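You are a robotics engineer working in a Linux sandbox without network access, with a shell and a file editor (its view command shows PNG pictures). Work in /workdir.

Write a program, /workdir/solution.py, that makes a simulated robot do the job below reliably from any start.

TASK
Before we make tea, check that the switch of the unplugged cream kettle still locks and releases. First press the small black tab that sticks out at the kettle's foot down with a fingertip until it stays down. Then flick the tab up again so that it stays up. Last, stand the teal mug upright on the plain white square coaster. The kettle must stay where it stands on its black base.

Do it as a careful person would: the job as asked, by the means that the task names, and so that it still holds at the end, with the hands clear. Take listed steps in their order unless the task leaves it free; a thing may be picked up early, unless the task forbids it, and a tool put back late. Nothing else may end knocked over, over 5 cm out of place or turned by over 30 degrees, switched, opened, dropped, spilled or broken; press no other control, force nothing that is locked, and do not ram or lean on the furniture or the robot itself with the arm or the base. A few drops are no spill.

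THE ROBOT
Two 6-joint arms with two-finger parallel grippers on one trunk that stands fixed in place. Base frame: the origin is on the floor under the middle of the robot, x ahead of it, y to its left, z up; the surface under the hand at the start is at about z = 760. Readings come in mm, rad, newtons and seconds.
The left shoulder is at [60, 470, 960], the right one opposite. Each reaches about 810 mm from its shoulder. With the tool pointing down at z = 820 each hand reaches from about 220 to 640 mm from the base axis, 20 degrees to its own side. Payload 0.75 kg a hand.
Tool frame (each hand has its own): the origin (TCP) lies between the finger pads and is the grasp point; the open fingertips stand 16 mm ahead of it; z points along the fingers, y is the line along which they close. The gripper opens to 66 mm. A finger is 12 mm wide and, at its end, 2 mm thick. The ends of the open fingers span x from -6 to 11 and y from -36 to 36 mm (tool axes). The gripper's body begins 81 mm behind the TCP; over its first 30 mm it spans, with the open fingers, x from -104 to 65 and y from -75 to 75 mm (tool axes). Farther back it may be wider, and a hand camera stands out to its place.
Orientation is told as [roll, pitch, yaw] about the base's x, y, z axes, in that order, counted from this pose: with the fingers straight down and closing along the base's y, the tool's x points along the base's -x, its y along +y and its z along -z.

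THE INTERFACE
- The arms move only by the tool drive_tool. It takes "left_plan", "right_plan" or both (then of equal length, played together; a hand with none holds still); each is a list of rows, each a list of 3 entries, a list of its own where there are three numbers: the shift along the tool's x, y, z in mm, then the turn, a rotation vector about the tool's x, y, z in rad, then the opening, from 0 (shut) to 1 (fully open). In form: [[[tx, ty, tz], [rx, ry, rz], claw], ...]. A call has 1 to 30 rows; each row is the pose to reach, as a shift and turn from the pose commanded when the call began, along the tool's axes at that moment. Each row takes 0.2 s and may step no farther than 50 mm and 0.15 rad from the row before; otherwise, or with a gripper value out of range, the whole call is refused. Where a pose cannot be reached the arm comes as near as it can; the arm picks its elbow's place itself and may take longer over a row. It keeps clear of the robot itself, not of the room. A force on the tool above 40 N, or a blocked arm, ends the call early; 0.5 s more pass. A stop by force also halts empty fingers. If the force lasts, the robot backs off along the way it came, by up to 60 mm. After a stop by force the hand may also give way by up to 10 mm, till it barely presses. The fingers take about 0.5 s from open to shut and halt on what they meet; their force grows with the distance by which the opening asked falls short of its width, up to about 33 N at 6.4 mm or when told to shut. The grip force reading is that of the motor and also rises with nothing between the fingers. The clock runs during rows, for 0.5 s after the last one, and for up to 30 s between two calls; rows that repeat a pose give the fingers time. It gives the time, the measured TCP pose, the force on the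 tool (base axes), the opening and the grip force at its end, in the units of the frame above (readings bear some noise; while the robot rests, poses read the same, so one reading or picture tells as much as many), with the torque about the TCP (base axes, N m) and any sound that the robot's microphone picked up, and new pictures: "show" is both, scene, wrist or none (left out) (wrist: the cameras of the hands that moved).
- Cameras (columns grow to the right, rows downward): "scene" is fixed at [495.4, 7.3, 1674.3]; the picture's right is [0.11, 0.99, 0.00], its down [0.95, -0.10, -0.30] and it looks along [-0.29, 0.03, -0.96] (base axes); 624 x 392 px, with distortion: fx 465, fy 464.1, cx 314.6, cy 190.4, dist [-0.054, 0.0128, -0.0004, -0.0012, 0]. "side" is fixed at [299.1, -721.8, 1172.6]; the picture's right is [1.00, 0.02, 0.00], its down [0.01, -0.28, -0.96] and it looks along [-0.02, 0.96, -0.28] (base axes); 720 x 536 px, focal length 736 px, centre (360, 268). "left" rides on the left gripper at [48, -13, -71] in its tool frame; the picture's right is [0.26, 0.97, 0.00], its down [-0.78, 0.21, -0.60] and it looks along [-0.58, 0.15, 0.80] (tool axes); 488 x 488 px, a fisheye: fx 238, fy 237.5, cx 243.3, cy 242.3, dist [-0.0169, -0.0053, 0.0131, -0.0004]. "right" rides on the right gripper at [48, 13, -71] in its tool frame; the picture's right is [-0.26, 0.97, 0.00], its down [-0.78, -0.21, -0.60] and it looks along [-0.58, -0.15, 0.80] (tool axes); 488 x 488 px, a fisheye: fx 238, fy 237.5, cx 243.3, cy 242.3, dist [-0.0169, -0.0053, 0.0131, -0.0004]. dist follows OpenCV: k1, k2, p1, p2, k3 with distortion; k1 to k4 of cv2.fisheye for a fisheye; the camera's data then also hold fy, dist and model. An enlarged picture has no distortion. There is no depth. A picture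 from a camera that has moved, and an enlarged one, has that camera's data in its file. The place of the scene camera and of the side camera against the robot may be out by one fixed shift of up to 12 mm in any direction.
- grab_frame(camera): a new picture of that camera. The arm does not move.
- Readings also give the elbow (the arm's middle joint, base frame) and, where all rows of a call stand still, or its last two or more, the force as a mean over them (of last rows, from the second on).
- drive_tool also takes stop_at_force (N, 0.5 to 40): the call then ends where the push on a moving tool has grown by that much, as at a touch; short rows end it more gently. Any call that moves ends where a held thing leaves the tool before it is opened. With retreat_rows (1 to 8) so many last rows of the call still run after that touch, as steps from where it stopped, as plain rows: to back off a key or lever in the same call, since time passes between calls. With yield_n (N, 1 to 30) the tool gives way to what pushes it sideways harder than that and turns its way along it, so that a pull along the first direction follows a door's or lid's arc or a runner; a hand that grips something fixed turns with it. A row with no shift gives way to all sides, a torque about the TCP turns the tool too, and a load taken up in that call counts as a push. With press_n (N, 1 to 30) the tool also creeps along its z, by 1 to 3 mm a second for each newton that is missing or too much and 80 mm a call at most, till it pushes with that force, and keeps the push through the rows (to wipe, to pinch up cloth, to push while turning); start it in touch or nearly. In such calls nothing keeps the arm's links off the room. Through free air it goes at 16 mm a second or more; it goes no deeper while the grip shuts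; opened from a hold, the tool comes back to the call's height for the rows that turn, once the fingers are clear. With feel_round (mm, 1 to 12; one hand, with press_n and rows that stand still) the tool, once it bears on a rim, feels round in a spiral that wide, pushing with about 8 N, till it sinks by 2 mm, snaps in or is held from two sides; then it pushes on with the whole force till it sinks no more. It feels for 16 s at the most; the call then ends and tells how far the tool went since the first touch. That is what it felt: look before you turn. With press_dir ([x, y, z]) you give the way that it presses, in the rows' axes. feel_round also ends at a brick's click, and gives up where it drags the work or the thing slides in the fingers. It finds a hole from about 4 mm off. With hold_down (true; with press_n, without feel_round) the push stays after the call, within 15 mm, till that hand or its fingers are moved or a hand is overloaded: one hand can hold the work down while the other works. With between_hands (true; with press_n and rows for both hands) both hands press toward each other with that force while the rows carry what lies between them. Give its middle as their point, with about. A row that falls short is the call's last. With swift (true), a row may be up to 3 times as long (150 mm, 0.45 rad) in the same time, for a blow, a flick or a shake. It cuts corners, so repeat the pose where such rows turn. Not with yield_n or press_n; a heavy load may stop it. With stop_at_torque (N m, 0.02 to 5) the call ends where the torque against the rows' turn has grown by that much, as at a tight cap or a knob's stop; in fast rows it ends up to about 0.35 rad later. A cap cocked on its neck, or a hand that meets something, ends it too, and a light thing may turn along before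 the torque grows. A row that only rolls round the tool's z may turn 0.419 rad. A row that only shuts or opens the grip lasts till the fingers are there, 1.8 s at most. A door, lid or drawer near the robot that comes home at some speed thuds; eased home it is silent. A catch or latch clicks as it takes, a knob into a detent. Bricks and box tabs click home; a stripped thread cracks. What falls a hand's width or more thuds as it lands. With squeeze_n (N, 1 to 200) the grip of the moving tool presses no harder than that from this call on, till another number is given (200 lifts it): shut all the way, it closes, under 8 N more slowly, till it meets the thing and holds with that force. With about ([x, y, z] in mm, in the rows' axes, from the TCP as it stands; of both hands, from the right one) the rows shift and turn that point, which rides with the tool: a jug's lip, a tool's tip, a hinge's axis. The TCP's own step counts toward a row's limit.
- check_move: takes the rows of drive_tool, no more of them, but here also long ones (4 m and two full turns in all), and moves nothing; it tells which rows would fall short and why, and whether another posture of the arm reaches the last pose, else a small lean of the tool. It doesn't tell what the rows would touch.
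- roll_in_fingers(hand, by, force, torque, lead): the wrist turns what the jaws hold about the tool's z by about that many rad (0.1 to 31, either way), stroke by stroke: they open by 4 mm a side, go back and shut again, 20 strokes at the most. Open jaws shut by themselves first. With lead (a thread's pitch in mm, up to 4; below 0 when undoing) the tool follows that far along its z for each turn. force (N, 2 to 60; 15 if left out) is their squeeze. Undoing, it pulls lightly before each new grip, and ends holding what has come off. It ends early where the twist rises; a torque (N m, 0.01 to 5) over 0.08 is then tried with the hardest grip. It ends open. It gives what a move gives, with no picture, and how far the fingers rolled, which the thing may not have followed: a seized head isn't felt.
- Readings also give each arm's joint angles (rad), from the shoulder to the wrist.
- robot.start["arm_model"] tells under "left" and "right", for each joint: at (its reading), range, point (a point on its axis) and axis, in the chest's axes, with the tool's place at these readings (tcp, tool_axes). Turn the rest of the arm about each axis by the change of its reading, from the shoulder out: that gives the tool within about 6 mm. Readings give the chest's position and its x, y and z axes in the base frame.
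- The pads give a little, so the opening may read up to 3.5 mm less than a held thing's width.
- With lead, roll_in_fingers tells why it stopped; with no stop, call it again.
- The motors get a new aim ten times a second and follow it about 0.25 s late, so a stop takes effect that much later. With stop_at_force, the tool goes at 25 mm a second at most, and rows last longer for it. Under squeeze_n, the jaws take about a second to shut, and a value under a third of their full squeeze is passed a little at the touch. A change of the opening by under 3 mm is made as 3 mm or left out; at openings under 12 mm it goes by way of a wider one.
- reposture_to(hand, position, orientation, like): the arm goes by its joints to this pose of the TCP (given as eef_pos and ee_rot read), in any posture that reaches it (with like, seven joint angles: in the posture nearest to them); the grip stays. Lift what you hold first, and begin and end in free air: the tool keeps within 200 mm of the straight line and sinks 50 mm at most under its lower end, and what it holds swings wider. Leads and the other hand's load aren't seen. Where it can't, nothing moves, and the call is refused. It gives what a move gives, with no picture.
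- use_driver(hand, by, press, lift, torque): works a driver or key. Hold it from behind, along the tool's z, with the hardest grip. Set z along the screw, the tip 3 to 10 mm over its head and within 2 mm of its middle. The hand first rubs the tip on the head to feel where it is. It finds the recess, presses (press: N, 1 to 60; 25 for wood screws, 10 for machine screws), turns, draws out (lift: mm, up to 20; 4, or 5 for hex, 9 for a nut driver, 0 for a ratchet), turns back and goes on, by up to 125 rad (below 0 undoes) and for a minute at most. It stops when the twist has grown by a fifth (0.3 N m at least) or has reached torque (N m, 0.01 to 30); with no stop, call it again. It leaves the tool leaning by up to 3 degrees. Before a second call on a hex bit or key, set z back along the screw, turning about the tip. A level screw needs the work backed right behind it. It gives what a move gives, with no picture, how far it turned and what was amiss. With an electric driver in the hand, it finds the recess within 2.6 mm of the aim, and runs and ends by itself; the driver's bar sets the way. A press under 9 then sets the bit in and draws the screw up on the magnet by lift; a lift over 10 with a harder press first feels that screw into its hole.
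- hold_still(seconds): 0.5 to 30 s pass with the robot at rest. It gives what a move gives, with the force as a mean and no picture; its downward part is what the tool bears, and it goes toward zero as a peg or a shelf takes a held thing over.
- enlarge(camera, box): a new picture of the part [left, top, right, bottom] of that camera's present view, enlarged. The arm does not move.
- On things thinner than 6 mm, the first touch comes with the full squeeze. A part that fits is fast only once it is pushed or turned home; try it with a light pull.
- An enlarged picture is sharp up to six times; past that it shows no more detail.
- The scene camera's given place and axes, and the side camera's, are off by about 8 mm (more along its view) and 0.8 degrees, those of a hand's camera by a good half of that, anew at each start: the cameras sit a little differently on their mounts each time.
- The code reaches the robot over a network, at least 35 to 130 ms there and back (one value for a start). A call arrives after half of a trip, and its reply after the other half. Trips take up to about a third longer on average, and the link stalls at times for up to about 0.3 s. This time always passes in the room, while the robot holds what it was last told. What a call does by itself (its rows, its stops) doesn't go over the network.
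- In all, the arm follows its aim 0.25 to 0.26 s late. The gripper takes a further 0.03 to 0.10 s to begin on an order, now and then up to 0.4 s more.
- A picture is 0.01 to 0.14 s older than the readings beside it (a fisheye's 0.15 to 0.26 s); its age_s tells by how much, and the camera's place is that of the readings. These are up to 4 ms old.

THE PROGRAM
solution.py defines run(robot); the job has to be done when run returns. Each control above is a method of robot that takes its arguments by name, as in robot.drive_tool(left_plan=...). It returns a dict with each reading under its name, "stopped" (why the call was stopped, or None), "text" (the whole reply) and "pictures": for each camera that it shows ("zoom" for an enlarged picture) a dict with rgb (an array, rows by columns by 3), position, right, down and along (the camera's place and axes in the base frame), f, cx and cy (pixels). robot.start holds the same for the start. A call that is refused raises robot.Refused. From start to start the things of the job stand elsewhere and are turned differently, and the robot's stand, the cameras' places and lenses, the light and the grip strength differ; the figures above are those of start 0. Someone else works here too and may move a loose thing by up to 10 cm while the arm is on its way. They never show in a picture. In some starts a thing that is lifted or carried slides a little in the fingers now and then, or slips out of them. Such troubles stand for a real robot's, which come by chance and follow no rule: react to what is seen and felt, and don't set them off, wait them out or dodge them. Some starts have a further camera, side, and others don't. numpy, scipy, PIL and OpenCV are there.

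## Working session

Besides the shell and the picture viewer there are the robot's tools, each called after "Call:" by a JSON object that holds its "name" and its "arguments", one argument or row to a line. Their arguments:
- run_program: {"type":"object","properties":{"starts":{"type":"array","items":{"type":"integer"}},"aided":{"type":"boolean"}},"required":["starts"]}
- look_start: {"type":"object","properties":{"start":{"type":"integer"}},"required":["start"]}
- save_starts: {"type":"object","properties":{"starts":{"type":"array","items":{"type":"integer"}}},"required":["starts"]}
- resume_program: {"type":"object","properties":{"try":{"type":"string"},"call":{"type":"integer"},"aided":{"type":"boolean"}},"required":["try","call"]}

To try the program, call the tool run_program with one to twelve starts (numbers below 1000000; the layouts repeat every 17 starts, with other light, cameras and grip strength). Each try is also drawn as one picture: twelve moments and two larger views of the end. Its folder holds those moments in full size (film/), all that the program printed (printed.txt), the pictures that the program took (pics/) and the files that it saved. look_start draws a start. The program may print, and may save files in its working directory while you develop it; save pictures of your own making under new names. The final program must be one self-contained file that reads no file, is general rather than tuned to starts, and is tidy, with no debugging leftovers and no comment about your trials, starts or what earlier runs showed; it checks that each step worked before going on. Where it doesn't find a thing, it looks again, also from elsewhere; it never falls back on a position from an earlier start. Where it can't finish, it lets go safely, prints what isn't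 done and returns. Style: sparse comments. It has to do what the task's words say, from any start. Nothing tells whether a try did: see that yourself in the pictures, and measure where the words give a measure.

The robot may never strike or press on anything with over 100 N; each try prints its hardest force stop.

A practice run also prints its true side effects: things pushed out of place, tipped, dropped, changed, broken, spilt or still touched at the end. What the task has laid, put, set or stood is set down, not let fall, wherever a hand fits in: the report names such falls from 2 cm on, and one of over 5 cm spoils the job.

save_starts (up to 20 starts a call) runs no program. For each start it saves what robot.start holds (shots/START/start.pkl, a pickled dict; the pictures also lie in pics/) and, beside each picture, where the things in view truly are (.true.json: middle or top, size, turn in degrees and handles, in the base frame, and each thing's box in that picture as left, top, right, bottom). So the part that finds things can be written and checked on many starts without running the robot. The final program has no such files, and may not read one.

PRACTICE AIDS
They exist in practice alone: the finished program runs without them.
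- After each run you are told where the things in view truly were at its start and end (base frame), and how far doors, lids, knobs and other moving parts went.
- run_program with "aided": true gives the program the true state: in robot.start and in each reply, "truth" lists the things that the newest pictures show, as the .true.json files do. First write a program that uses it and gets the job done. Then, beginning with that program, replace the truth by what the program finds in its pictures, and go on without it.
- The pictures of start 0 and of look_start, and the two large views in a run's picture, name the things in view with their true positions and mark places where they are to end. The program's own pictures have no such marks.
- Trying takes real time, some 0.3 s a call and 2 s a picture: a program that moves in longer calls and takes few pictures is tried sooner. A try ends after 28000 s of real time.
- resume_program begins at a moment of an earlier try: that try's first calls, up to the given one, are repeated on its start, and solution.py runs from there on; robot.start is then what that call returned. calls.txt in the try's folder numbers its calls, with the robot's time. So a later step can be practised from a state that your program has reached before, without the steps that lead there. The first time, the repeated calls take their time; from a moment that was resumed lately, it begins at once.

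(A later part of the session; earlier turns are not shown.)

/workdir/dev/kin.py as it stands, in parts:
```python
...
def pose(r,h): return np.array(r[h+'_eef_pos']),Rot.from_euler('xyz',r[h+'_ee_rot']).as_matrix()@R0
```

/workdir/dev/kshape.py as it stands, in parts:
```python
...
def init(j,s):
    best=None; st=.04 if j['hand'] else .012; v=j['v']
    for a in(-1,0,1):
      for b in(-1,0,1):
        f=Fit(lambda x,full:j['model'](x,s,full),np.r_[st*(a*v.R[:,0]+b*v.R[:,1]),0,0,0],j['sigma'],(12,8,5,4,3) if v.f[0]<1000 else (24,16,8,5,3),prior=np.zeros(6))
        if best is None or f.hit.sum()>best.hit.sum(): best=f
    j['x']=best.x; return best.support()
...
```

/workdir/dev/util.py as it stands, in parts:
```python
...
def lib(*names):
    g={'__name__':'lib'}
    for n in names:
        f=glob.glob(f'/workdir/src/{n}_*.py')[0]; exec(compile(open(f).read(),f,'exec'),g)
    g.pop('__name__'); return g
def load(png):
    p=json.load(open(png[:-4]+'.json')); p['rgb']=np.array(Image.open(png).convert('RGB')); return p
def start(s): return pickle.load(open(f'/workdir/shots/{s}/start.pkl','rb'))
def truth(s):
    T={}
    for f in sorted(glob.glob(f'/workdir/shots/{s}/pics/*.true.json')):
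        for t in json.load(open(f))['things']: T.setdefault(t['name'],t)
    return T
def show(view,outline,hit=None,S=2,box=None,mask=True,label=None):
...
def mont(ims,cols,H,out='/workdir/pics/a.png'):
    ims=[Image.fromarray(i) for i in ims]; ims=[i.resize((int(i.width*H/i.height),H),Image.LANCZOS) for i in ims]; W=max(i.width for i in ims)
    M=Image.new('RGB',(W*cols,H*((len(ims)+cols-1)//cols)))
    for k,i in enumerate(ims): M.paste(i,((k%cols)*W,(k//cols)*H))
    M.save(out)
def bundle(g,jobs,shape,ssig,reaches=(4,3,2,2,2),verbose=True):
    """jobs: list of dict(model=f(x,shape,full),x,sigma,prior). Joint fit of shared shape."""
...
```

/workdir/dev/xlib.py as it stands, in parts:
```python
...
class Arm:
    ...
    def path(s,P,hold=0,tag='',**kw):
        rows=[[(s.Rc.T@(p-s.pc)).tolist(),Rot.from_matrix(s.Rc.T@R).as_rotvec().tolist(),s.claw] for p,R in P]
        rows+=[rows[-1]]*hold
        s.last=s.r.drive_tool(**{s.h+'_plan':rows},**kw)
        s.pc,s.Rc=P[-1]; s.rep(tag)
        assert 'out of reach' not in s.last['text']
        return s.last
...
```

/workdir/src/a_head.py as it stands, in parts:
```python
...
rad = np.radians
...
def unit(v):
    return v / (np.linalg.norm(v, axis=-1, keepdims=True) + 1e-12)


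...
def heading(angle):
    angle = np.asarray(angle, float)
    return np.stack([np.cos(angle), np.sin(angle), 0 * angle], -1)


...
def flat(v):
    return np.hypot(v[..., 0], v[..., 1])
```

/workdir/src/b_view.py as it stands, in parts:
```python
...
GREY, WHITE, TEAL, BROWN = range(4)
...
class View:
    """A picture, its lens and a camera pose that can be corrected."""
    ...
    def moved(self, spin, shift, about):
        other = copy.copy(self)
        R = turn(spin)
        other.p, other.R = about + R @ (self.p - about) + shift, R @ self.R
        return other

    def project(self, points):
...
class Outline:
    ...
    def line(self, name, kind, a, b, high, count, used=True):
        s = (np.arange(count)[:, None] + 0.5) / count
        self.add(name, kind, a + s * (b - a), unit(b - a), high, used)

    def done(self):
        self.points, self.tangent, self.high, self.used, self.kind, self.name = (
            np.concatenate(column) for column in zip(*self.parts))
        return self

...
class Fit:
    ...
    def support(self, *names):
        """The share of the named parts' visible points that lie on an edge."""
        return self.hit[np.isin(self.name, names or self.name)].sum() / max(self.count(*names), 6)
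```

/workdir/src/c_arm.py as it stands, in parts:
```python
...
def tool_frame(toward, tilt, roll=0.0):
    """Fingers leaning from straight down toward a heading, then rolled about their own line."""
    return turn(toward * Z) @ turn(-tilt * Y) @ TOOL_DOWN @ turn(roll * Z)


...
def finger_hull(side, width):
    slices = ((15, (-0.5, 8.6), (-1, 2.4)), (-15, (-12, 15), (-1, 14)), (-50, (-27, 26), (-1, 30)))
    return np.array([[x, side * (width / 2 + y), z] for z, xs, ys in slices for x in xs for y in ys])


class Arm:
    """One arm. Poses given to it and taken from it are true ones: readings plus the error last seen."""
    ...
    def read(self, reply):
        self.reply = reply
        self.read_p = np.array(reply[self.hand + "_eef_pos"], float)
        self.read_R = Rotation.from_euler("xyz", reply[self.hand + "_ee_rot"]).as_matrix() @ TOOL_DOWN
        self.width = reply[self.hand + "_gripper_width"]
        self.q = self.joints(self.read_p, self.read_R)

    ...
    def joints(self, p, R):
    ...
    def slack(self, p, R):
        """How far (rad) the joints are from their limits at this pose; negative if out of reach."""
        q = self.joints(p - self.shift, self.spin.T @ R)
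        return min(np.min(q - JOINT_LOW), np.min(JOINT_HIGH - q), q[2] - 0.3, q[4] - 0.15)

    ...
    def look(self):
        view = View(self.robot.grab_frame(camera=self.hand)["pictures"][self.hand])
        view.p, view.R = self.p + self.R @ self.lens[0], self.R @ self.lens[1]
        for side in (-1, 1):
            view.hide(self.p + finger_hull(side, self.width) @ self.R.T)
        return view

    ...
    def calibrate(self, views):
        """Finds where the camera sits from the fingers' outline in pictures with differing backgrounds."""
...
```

View /workdir/pics/a.png

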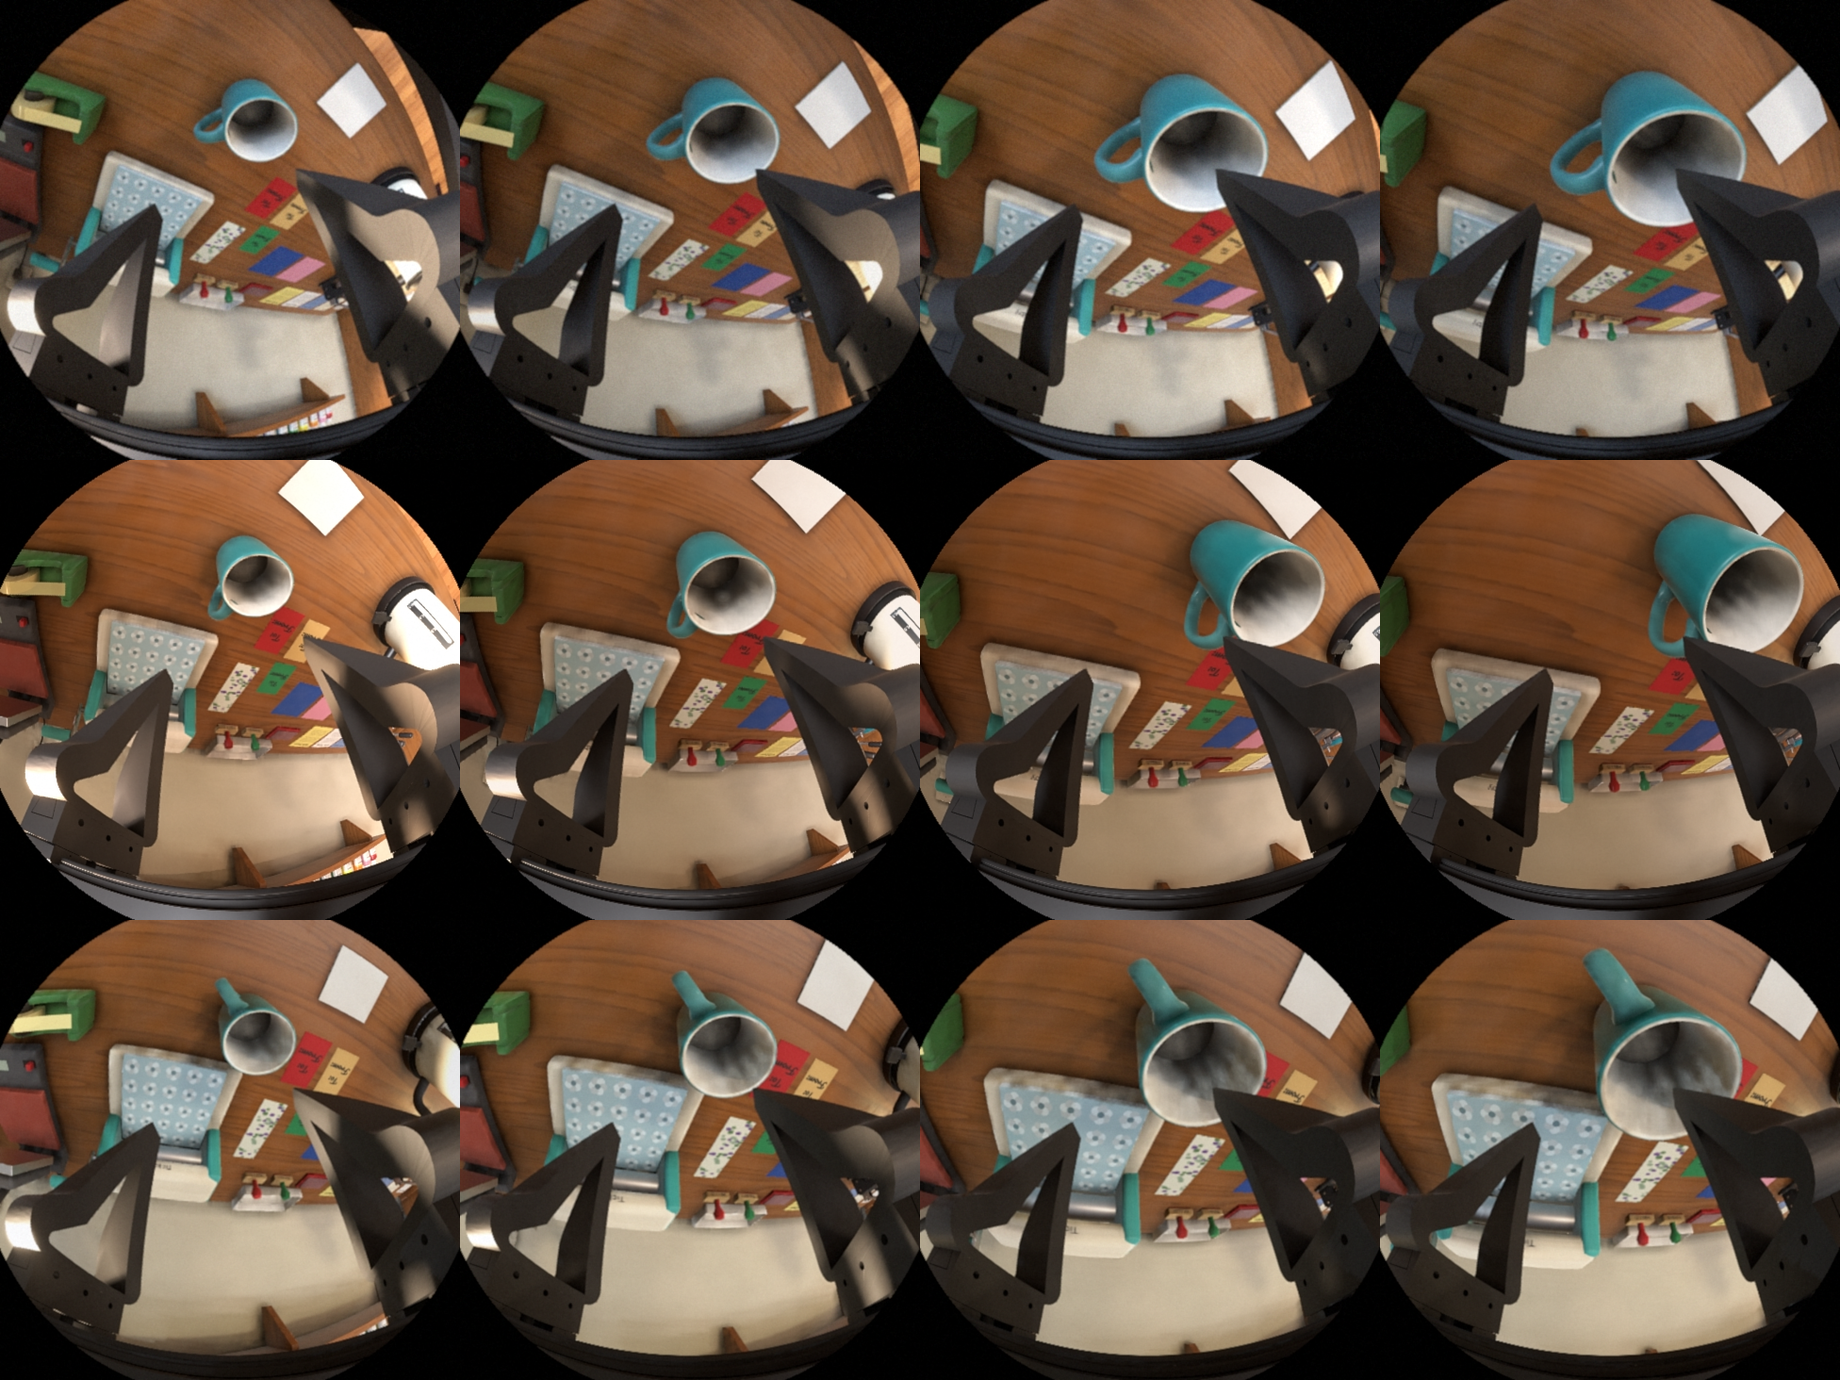

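```bash
cd /workdir; cat > dev/replay.py <<'E'
import sys; sys.path.insert(0,'/workdir/dev')
from util import *
class Fake:
    def __init__(s,start): s.start=start; s.next=None
    def grab_frame(s,camera): return s.next
def looks(g,run,hand,calibrate=4,raw=False):
    """(arm snapshot, view, truth) for each wrist picture of a logged run"""
    import copy
    log=pickle.load(open(f'/workdir/runs/{run}/log.pkl','rb')); f=Fake(log[0][2]); a=g['Arm'](f,hand)
    if calibrate:
        V=[g['View'](log[0][2]['pictures'][hand])]+[g['View'](r['pictures'][hand]) for n,kw,r in log if n=='grab_frame' and kw['camera']==hand][:calibrate-1]
        a.cal=a.calibrate(V)
    out=[]; T={}
    for n,kw,r in log:
        T.update({t['name']:t for t in r.get('truth',[])})
        if 't' in r: a.read(r)
        if n=='grab_frame' and kw['camera']==hand:
            f.next=r; out.append((copy.copy(a),a.look(),dict(T)))
    return out
E
python - <<'E'
import sys; sys.path.insert(0,'dev')
from replay import *
g=lib('a','b','c'); ims=[]
for s in(0,2,5):
  for h in('left','right'):
    for n in (3,4,7):
        L=looks(g,f'007_start{s}',h,n); c=L[0][0].cal; print(s,h,n,c.x*[57,57,57,1,1,1],c.support().round(2))
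    a,v,T=L[-1]; c.view.rgb=v.rgb; c.view.clear=v.clear; 
    im=show(c.view,c.outline,c.hit,3,[90,130,420,350]); ims.append(im)
mont(ims,3,420)
E
```

```text
0 left 3 [ 0.1   0.    0.04  0.08 -2.25  3.81] 0.97
0 left 4 [ 0.17  0.04 -0.04  0.23 -2.5   3.16] 0.97
0 left 7 [ 0.03 -0.01  0.23  0.08 -2.46  2.98] 0.91
0 right 3 [-0.05 -0.03  0.13  0.28  1.49 -1.51] 0.97
0 right 4 [-0.02  0.02  0.05  0.21  1.36 -1.28] 0.99
0 right 7 [-0.05  0.01 -0.08 -0.    0.81 -0.51] 0.95
2 left 3 [-0.06  0.08 -0.14 -3.17  3.17  2.17] 0.91
2 left 4 [-0.06  0.08 -0.15 -3.17  3.15  2.13] 0.9
2 left 7 [ 0.11 -0.03 -0.43 -2.93  3.42  1.76] 0.87
2 right 3 [ 0.07  0.1  -0.08  4.93 -1.49 -2.94] 1.0
2 right 4 [ 0.03  0.09 -0.05  4.98 -1.47 -3.09] 1.0
2 right 7 [ 0.21  0.   -0.14  5.04 -1.44 -2.66] 0.96
5 left 3 [-0.03 -0.15 -0.07 -3.9   0.29  1.  ] 0.96
5 left 4 [-0.04 -0.15  0.   -3.81  0.34  0.92] 0.96
5 left 7 [-0.04 -0.15  0.   -3.81  0.34  0.92] 0.96
5 right 3 [ 0.1   0.04 -0.09 -0.3   3.07 -1.17] 0.98
5 right 4 [ 0.14 -0.02 -0.27 -0.07  2.95 -1.08] 0.87
5 right 7 [ 0.12  0.   -0.28 -0.29  2.69 -0.65] 0.96
```

View /workdir/pics/a.png

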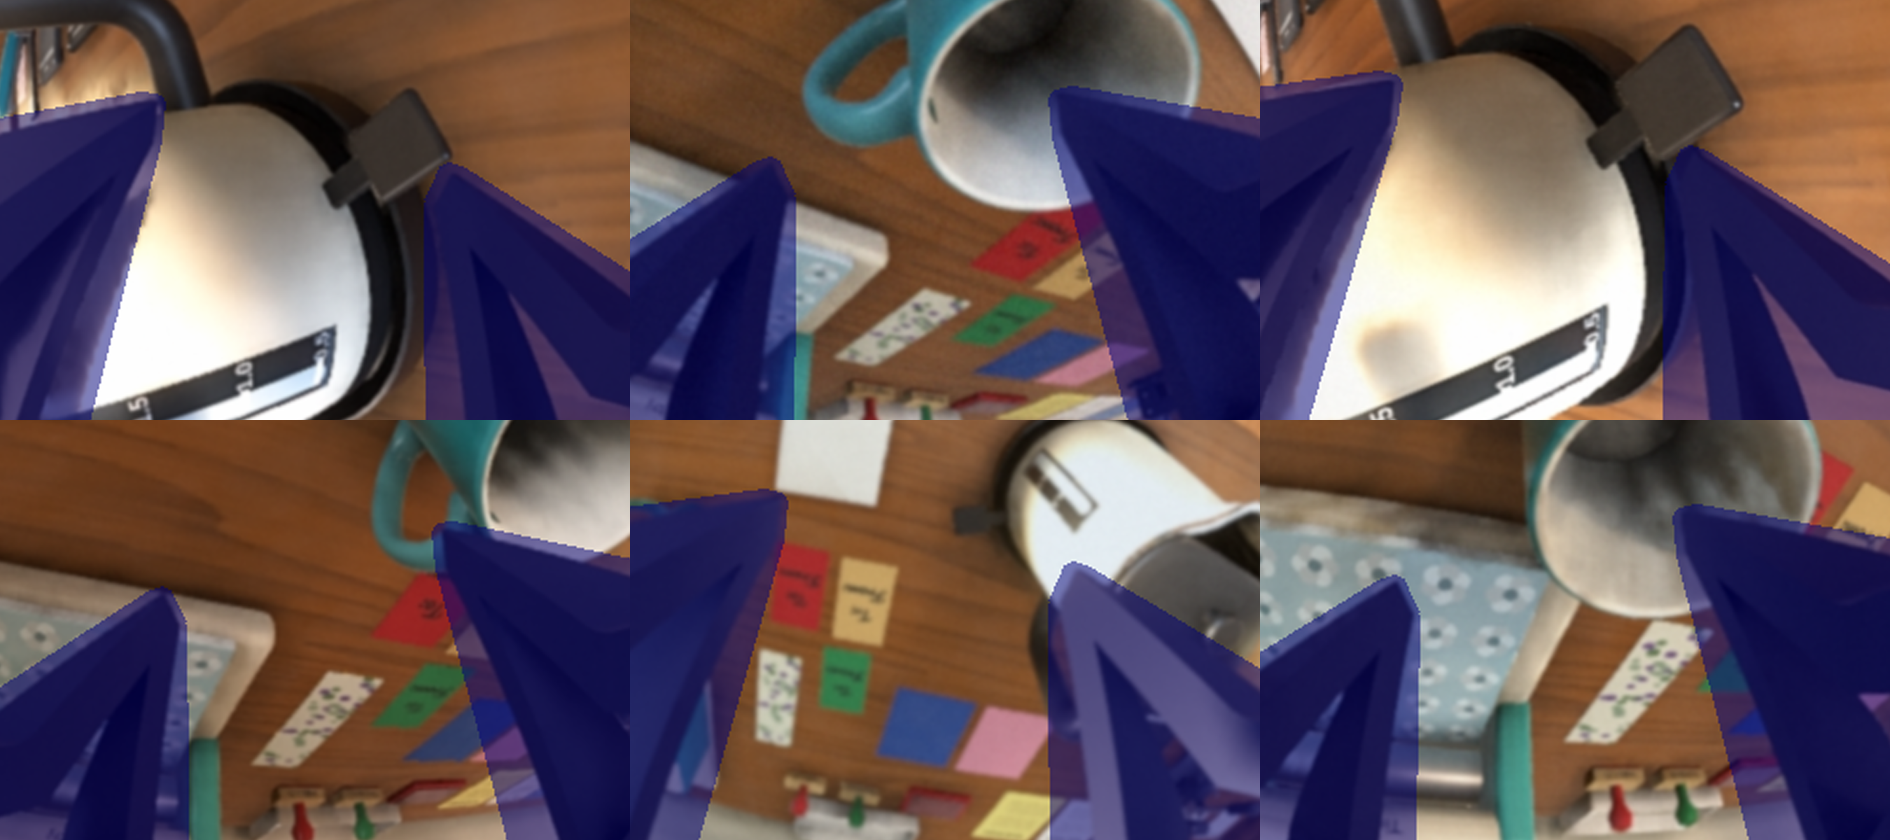

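```bash
cd /workdir; cat > dev/kshape2.py <<'E'
import sys; sys.path.insert(0,'dev')
from replay import *
import kshape
g=lib('a','b','c'); globals().update(g); kshape.__dict__.update(g)
def outline(c,yaw,tilt,bo,eye,s,full):
    o=kshape.outline(c,yaw,tilt,bo,eye,s[:12],full); used=o.used
    ga,gw,g0,g1,lift=s[12:]; r=lambda z:s[3]+(s[5]-s[3])*(z-s[4])/(965-s[4])+lift
    e,t=heading(yaw+rad(ga)),heading(yaw+rad(ga)+np.pi/2); lo,hi=c+r(g0)*e+g0*Z,c+r(g1)*e+g1*Z
    vis=unit(eye-lo)@e>.3
    for sg in(-1,1): o.line('gauge',WHITE,lo+sg*gw*t,hi+sg*gw*t,sg*t,14,vis)
    o.line('gauge',WHITE,lo-.8*gw*t,lo+.8*gw*t,-Z,5,vis); o.line('gauge',WHITE,hi-.8*gw*t,hi+.8*gw*t,Z,5,vis)
    o.done(); o.used[:len(used)]=used
    return o
def job(v,K,about,sg):
    K=np.array([K[0],K[1],0.])
    def model(x,s,full):
        w=v.moved(x[:3],x[3:6],about); return w,outline(K,rad(-65),0,np.zeros(2),w.p,s,full)
    return dict(model=model,x=np.zeros(6),prior=np.zeros(6),sigma=sg,v=v,hand=sg[0]>.02)
if __name__=='__main__':
    s0=[89.5, 761, 782.2, 79.4, 792.5, 61.4, 97.8, 126.1, 12.6, 3.07, -0.4, 2.5, -45,10,805,900,1]
    jobs=[]
    for run in('007_start0','007_start2'):
        for a,v,T in looks(g,run,'left')[-5:]: jobs.append(job(v,T['kettle base']['centre'],a.p,[.05]*3+[6]*3))
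    for s in(0,2,4,5,7,8,9,11,15):
        v=View(start(s)['pictures']['side']); jobs.append(job(v,truth(s)['kettle base']['centre'],v.p,[.01]*3+[6]*3))
    if len(sys.argv)>1: s0[12:]=eval(sys.argv[1])
    sup=[kshape.init(j,s0) for j in jobs]; print(np.array(sup))
    s=bundle(g,jobs,s0,[0,0.5,.5,2,3,4,4,4,3,1,.5,.5,8,3,8,8,1],(10,7,5,4,3,3,2,2))
    print(np.array([j['fit'].support() for j in jobs])); print(np.array([j['x'] for j in jobs[:10]])*[57,57,57,1,1,1])
    mont([show(j['fit'].view,j['fit'].outline,j['fit'].hit,3,'auto') for j in jobs[:15]],5,380)
E
python dev/kshape2.py
```

```text
[0.78 0.76 0.69 0.68 0.62 0.91 0.74 0.68 0.65 0.6  0.71 0.73 0.75 0.75 0.63 0.86 0.67 0.68 0.71]
10 [ 89.5  760.61 782.12  79.46 792.48  61.25  98.21 126.33  12.66   2.91  -0.14   2.33 -42.79  10.91 810.19 899.37  -0.08] support 0.68
7 [ 89.5  760.96 782.13  79.41 792.71  61.19  98.02 126.15  12.78   2.76  -0.38   2.44 -41.72  12.07 810.37 898.91   0.03] support 0.78
5 [ 89.5  761.11 782.13  79.31 792.72  61.29  97.94 126.05  12.76   2.77  -0.48   2.45 -41.48  12.31 810.45 898.9    0.08] support 0.88
4 [ 89.5  761.19 782.11  79.27 792.73  61.36  97.88 125.98  12.72   2.81  -0.52   2.44 -41.44  12.36 810.46 898.73   0.09] support 0.88
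3 [ 89.5  761.24 782.12  79.25 792.72  61.43  97.87 125.92  12.68   2.93  -0.56   2.46 -41.43  12.39 810.46 898.7    0.12] support 0.88
3 [ 89.5  761.23 782.11  79.25 792.71  61.46  97.87 125.94  12.69   2.91  -0.56   2.45 -41.43  12.41 810.46 898.64   0.12] support 0.88
2 [ 89.5  761.26 782.13  79.24 792.69  61.51  97.86 125.91  12.66   2.98  -0.59   2.46 -41.43  12.43 810.45 898.58   0.14] support 0.88
2 [ 89.5  761.27 782.12  79.24 792.68  61.53  97.83 125.93  12.67   2.97  -0.59   2.46 -41.43  12.44 810.45 898.53   0.16] support 0.88
sd [0.35 0.38 0.12 0.34 0.23 0.55 0.28 0.19 0.4  0.39 0.48 0.17 0.08 0.39 0.71 0.23]
[0.9  0.93 0.89 0.89 0.9  0.86 0.94 0.9  0.87 0.88 0.9  0.91 0.89 0.9  0.77 0.94 0.82 0.82 0.85]
[[-0.56 -0.8   4.82  4.65  0.84  1.57]
 [-3.72 -3.    2.71  0.54 -3.4   3.91]
 [-2.92 -3.34  2.4  -1.26 -7.29  2.02]
 [-2.59 -3.42  2.32 -0.93 -8.08  1.77]
 [-2.33 -3.27  2.08 -0.91 -8.13  1.36]
 [-2.27  4.15  1.73  3.34  1.45  0.6 ]
 [-1.99  3.22  3.28  0.94  8.98 -7.05]
 [-1.72  2.38  4.6  -2.17  9.85 -7.79]
 [-1.88  2.25  4.91 -2.74 10.54 -7.21]
 [-1.68  1.93  5.1  -3.5  11.29 -7.47]]
```

View /workdir/pics/a.png

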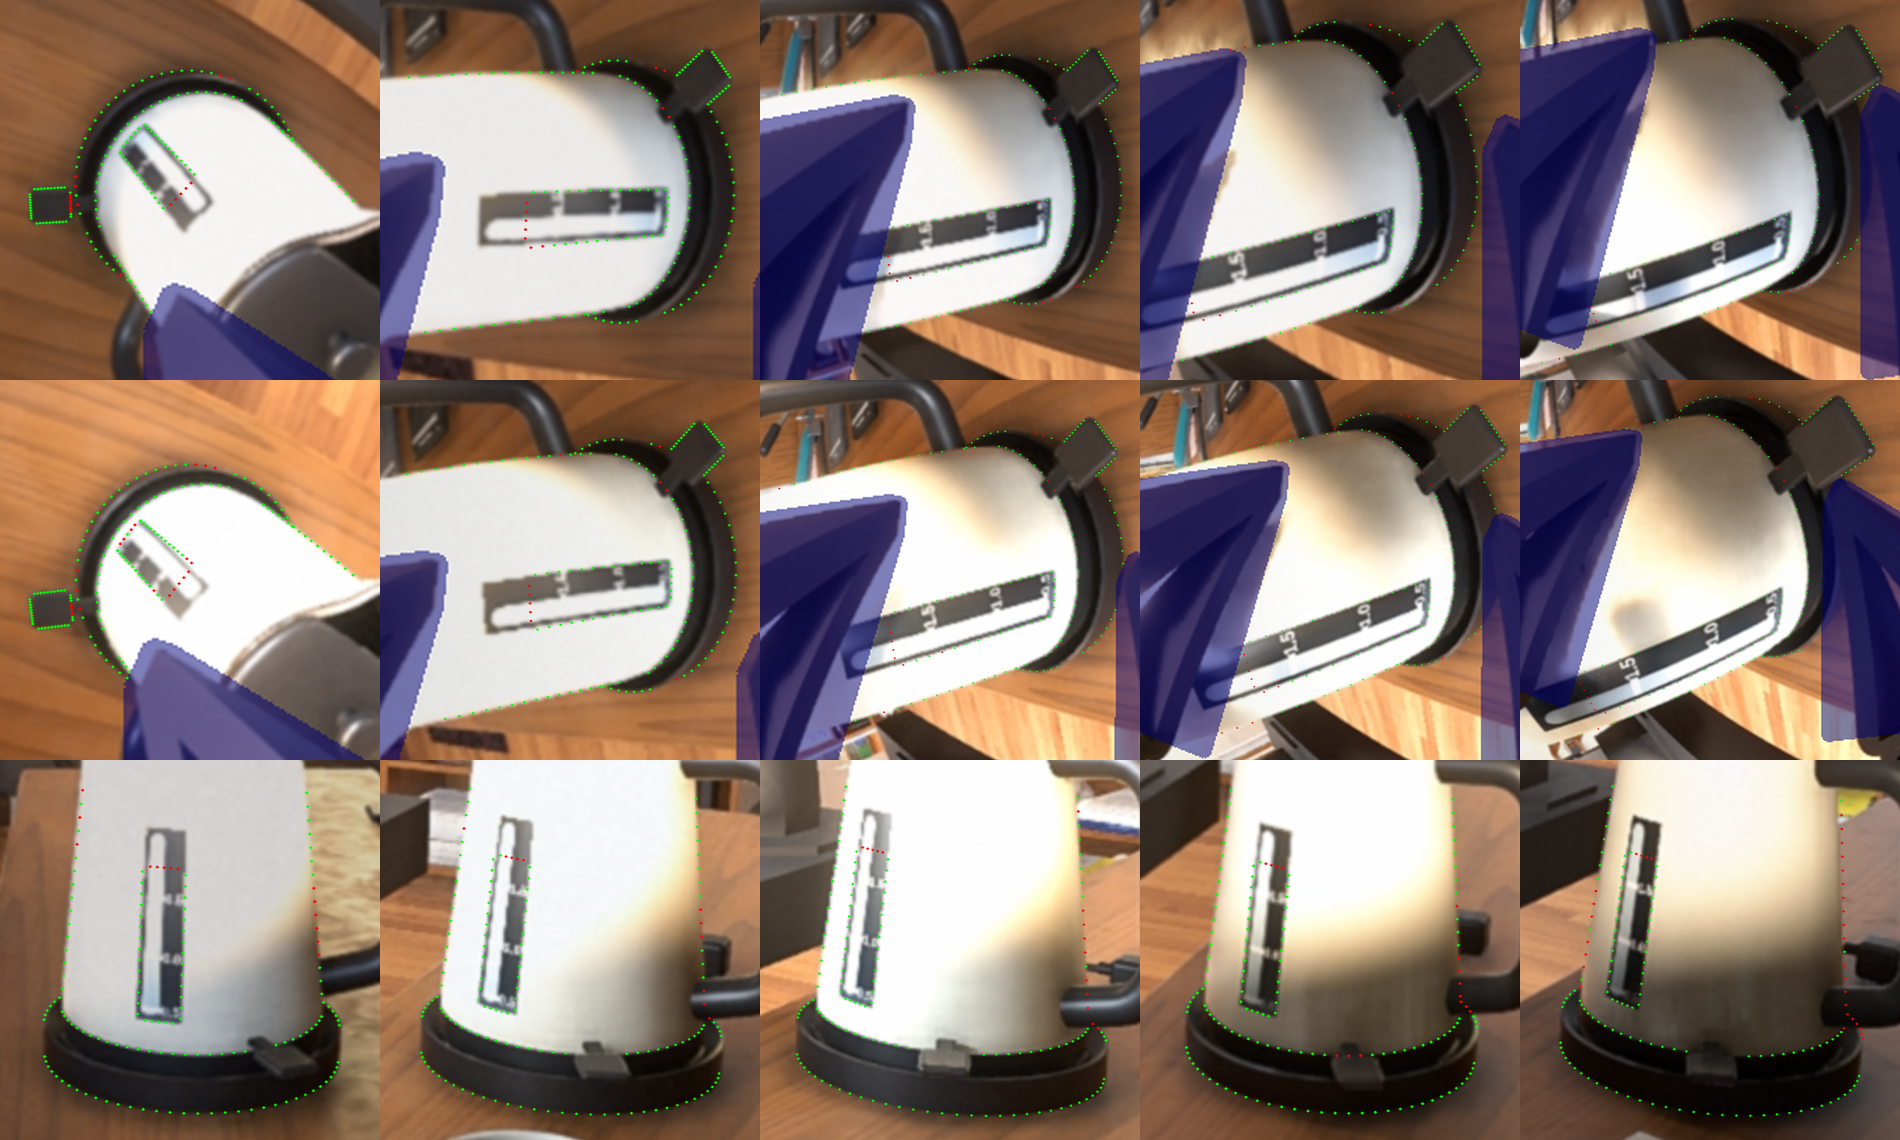

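```bash
cd /workdir; python dev/kshape2.py "[-41.4,12.4,810.5,921,0.1]" | tail -13
python - <<'E'
import sys; sys.path.insert(0,'dev')
from replay import *
g=lib('a','b','c'); globals().update(g)
a=Arm(Fake(start(0)),'left')
for K in[(350,270),(400,270),(350,170),(400,170),(430,140),(320,300)]:
  tab=np.r_[K,0]+113*heading(rad(-65)); tab[2]=801
  for hd,ti in[(50,50),(50,58),(60,55),(40,55)]:
    R=tool_frame(rad(hd),rad(ti),rad(-90)); off=np.array([4,33,15.]); out=[]
    for P in(tab-35*Z,tab-100*R[:,2],tab-150*R[:,2]+30*Z):
        p=P-R@off; out.append(a.slack(p,R))
    print(K,hd,ti,np.array(out),a.joints(tab-35*Z-R@off,R),a.joints(p,R))
E
```

```text
2 [ 89.5  761.3  782.15  79.26 792.74  61.48  97.84 125.92  12.7    2.94  -0.62   2.47 -41.41  12.31 810.49 920.56   0.14] support 0.9
sd [0.35 0.37 0.12 0.34 0.23 0.55 0.27 0.19 0.4  0.39 0.48 0.17 0.08 0.39 0.39 0.23]
[0.92 0.95 0.93 0.89 0.9  0.88 0.94 0.93 0.89 0.89 0.92 0.93 0.93 0.93 0.81 0.95 0.86 0.84 0.87]
[[-0.06 -0.89  4.74  4.08 -1.72  0.06]
 [-3.49 -3.13  2.73  0.33 -3.95  2.83]
 [-2.96 -3.35  2.36 -1.36 -7.22  2.12]
 [-2.57 -3.41  2.32 -0.89 -8.07  1.71]
 [-2.34 -3.26  2.06 -0.92 -8.12  1.4 ]
 [-2.36  4.14  1.7   3.19  1.99  0.73]
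 [-1.96  3.23  3.29  0.98  8.91 -7.17]
 [-1.74  2.37  4.57 -2.25  9.89 -7.75]
 [-1.92  2.22  4.87 -2.81 10.55 -7.11]
 [-1.72  1.89  5.05 -3.57 11.26 -7.32]]
(350, 270) 50 50 [0.4  0.5  0.34] [-1.04 -0.59  1.33  0.84  1.32  2.38] [-1.24 -0.7   0.93  0.74  1.82  2.6 ]
(350, 270) 50 58 [0.33 0.4  0.26] [-1.08 -0.52  1.28  0.92  1.44  2.32] [-1.3  -0.59  0.85  0.83  1.9   2.57]
(350, 270) 60 55 [0.29 0.31 0.08] [-1.04 -0.48  1.15  0.79  1.53  2.32] [-1.23 -0.44  0.51  0.8   2.08  2.63]
(350, 270) 40 55 [0.42 0.52 0.43] [-1.08 -0.61  1.44  1.    1.26  2.35] [-1.32 -0.79  1.17  0.84  1.69  2.57]
(400, 270) 50 50 [0.33 0.39 0.29] [-0.95 -0.52  1.17  0.87  1.33  2.48] [-1.16 -0.63  0.79  0.78  1.8   2.71]
(400, 270) 50 58 [0.27 0.34 0.28] [-0.99 -0.46  1.13  0.96  1.43  2.43] [-1.21 -0.52  0.72  0.89  1.88  2.68]
(400, 270) 60 55 [ 0.21  0.22 -0.18] [-0.96 -0.4   0.98  0.84  1.55  2.43] [-1.15 -0.24  0.12  0.91  2.15  2.86]
(400, 270) 40 55 [0.36 0.43 0.34] [-0.99 -0.55  1.3   1.04  1.24  2.45] [-1.23 -0.74  1.08  0.88  1.65  2.66]
(350, 170) 50 50 [ 0.12 -0.15 -0.3 ] [-1.13 -0.31  0.74  0.77  1.59  2.55] [-1.3  -0.21  0.    0.86  2.16  2.9 ]
(350, 170) 50 58 [ 0.03 -0.3  -0.3 ] [-1.16 -0.22  0.63  0.87  1.71  2.55] [-1.34 -0.14  0.    0.98  2.19  2.9 ]
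(350, 170) 60 55 [-0.08 -0.3  -0.3 ] [-1.13 -0.11  0.36  0.79  1.88  2.56] [-1.28 -0.16  0.    0.89  2.27  2.8 ]
(350, 170) 40 55 [ 0.17  0.21 -0.06] [-1.17 -0.36  0.89  0.91  1.48  2.55] [-1.37 -0.3   0.24  0.92  2.    2.89]
(400, 170) 50 50 [-0.  -0.3 -0.3] [-1.05 -0.19  0.48  0.8   1.64  2.69] [-1.22 -0.2   0.    0.88  2.1   2.95]
(400, 170) 50 58 [-0.11 -0.3  -0.3 ] [-1.08 -0.08  0.33  0.92  1.75  2.72] [-1.26 -0.14  0.    1.    2.12  2.95]
(400, 170) 60 55 [-0.3 -0.3 -0.3] [-1.05  0.07  0.    0.87  1.95  2.76] [-1.21 -0.16  0.    0.92  2.21  2.85]
(400, 170) 40 55 [ 0.09  0.11 -0.3 ] [-1.08 -0.28  0.71  0.93  1.48  2.67] [-1.28 -0.18  0.    0.98  2.01  3.05]
(430, 140) 50 50 [-0.3 -0.3 -0.3] [-1.03  0.05  0.    0.84  1.79  2.88] [-1.19 -0.19  0.    0.88  2.07  2.96]
(430, 140) 50 58 [-0.3 -0.3 -0.3] [-1.06  0.08  0.    0.96  1.83  2.87] [-1.24 -0.13  0.    1.    2.09  2.96]
(430, 140) 60 55 [-0.3 -0.3 -0.3] [-1.04  0.06  0.    0.87  1.94  2.77] [-1.18 -0.15  0.    0.92  2.19  2.86]
(430, 140) 40 55 [-0.3 -0.3 -0.3] [-1.06  0.07  0.    0.94  1.68  2.97] [-1.25 -0.17  0.    0.97  1.97  3.06]
(320, 300) 50 50 [0.5  0.59 0.4 ] [-1.06 -0.69  1.53  0.85  1.26  2.28] [-1.28 -0.84  1.17  0.71  1.76  2.5 ]
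(320, 300) 50 58 [0.43 0.5  0.31] [-1.11 -0.62  1.49  0.92  1.38  2.22] [-1.34 -0.73  1.11  0.79  1.85  2.46]
(320, 300) 60 55 [0.4  0.39 0.18] [-1.06 -0.59  1.38  0.79  1.46  2.22] [-1.26 -0.63  0.87  0.72  1.98  2.47]
(320, 300) 40 55 [0.51 0.61 0.49] [-1.11 -0.7   1.63  1.01  1.22  2.24] [-1.37 -0.9   1.36  0.81  1.67  2.48]
```

```bash
cd /workdir; python - <<'E'
import sys; sys.path.insert(0,'dev')
from replay import *
g=lib('a','b','c'); globals().update(g)
a=Arm(Fake(start(0)),'left')
def box(x,y,z,n=6): return np.array(list(itertools.product(np.linspace(*x,n),np.linspace(*y,n),np.linspace(*z,n))))
H=np.vstack([box((-104,-20),(-28,28),(-135,-81)),box((-25,25),(-75,75),(-111,-81)),box((25,65),(-30,30),(-100,-60)),finger_hull(-1,66)])
for K in[(400,170),(350,170),(400,220),(400,270)]:
  tab=np.r_[K,0]+115*heading(rad(-65)); tab[2]=801
  for ti in(45,50,55,60):
    row=[]
    for hd in(30,35,40,45,50,55):
      R=tool_frame(rad(hd),rad(ti),rad(-90)); off=np.array([4,33,15.]); sl=[];cl=[]
      for P in(tab-35*Z,tab+5*Z,tab-35*Z-35*heading(rad(hd))):
        p=P-R@off; sl.append(a.slack(p,R)); Q=p+H@R.T; cl.append((flat(Q-np.r_[K,0])-(79.3-(Q[:,2]-793)*.103)).min())
      row.append('%5.2f/%3.0f'%(min(sl),min(cl)))
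    print(K,ti,*row,'low',(Q[:,2].min()-760).round())
ims=[]
for run in('007_start0','007_start2'):
    ims.append(np.array(Image.open(sorted(glob.glob(f'runs/{run}/film/*'))[-1]).convert('RGB')))
print(os.listdir('runs/007_start0/film'))
mont(ims,2,600)
E
```

```text
(400, 170) 45  0.17/-35  0.18/-26  0.12/-16  0.05/ -7 -0.05/  3 -0.30/  7 low 44.0
(400, 170) 50  0.21/-26  0.15/-16  0.08/ -7 -0.01/  3 -0.15/ 12 -0.30/ 12 low 36.0
(400, 170) 55  0.18/-17  0.11/ -7  0.03/  2 -0.07/ 12 -0.30/ 17 -0.30/ 18 low 27.0
(400, 170) 60  0.14/ -9  0.07/  1 -0.02/ 11 -0.15/ 20 -0.30/ 21 -0.30/ 21 low 18.0
(350, 170) 45  0.28/-35  0.26/-26  0.21/-16  0.15/ -7  0.09/  3  0.02/  7 low 44.0
(350, 170) 50  0.27/-26  0.22/-16  0.17/ -7  0.11/  3  0.03/ 12 -0.07/ 12 low 36.0
(350, 170) 55  0.24/-17  0.18/ -7  0.12/  2  0.05/ 12 -0.04/ 17 -0.20/ 18 low 27.0
(350, 170) 60  0.20/ -9  0.14/  1  0.07/ 11 -0.01/ 20 -0.12/ 21 -0.30/ 21 low 18.0
(400, 220) 45  0.25/-35  0.27/-26  0.29/-16  0.24/ -7  0.19/  3  0.13/  7 low 44.0
(400, 220) 50  0.32/-26  0.30/-16  0.25/ -7  0.20/  3  0.15/ 12  0.08/ 12 low 36.0
(400, 220) 55  0.32/-17  0.27/ -7  0.22/  2  0.16/ 12  0.10/ 17  0.02/ 18 low 27.0
(400, 220) 60  0.28/ -9  0.23/  1  0.18/ 11  0.12/ 20  0.04/ 21 -0.04/ 21 low 18.0
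(400, 270) 45  0.31/-35  0.33/-26  0.36/-16  0.37/ -7  0.33/  3  0.29/  7 low 44.0
(400, 270) 50  0.40/-26  0.41/-16  0.38/ -7  0.34/  3  0.30/ 12  0.25/ 12 low 36.0
(400, 270) 55  0.42/-17  0.39/ -7  0.34/  2  0.30/ 12  0.25/ 17  0.20/ 18 low 27.0
(400, 270) 60  0.39/ -9  0.35/  1  0.30/ 11  0.26/ 20  0.21/ 21  0.16/ 21 low 18.0
['11_92s.png', '05_40s.png', '08_67s.png', '06_50s.png', '01_6s.png', '07_56s.png', '00_0s.png', '04_34s.png', '03_23s.png', '10_88s.png', '02_18s.png', '09_77s.png']
```

View /workdir/runs/007_start2/film.png

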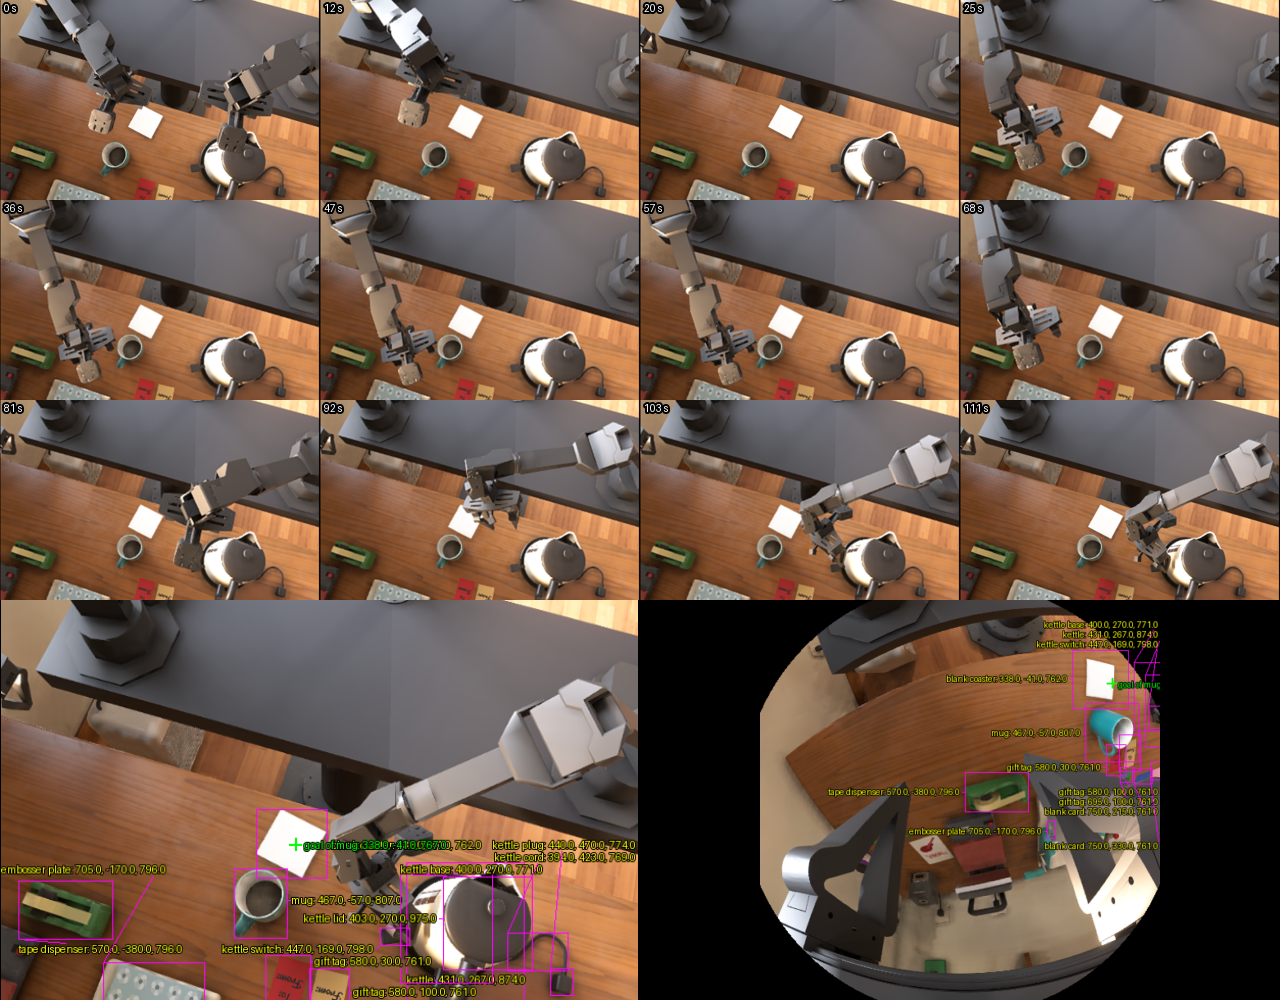

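```bash
cd /workdir; cat > dev/hb.py <<'E'
import sys; sys.path.insert(0,'dev')
from replay import *; import kin
g=lib('a','b','c'); globals().update(g)
B=[((-104,-45),(-28,28),(-135,-81)),((-25,25),(-75,75),(-111,-81)),((30,65),(-30,30),(-100,-66)),((-35,35),(-35,35),(-200,-111))]
ims=[]
for s,cam,h in[(0,'side','right'),(2,'side','right'),(7,'side','right'),(8,'side','left'),(2,'scene','right'),(14,'scene','right'),(15,'scene','left'),(8,'scene','right')]:
    d=start(s); v=View(d['pictures'][cam]); p,R=kin.pose(d,h); S=4
    im=cv2.resize(np.uint8(255*(d['pictures'][cam]['rgb']/255.)**.6),None,fx=S,fy=S,interpolation=cv2.INTER_CUBIC)
    for b,col in zip(B,[(255,0,0),(0,255,0),(0,128,255),(255,255,0)]):
        P=np.array(list(itertools.product(*b))); uv=(v.project(p+P@R.T)+.5)*S
        for i in range(8):
            for k in(1,2,4):
                if not i&k: cv2.line(im,tuple(np.int32(uv[i]).tolist()),tuple(np.int32(uv[i|k]).tolist()),col,1,cv2.LINE_AA)
    c=v.project(p-80*R[:,2])*S; r=140*v.f[0]/np.linalg.norm(p-80*R[:,2]-v.p)*S
    ims.append(np.array(Image.fromarray(im).crop([int(c[0]-r),int(c[1]-r),int(c[0]+r),int(c[1]+r)])))
mont(ims,4,470)
E
python dev/hb.py
```

```text
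(no output)
```

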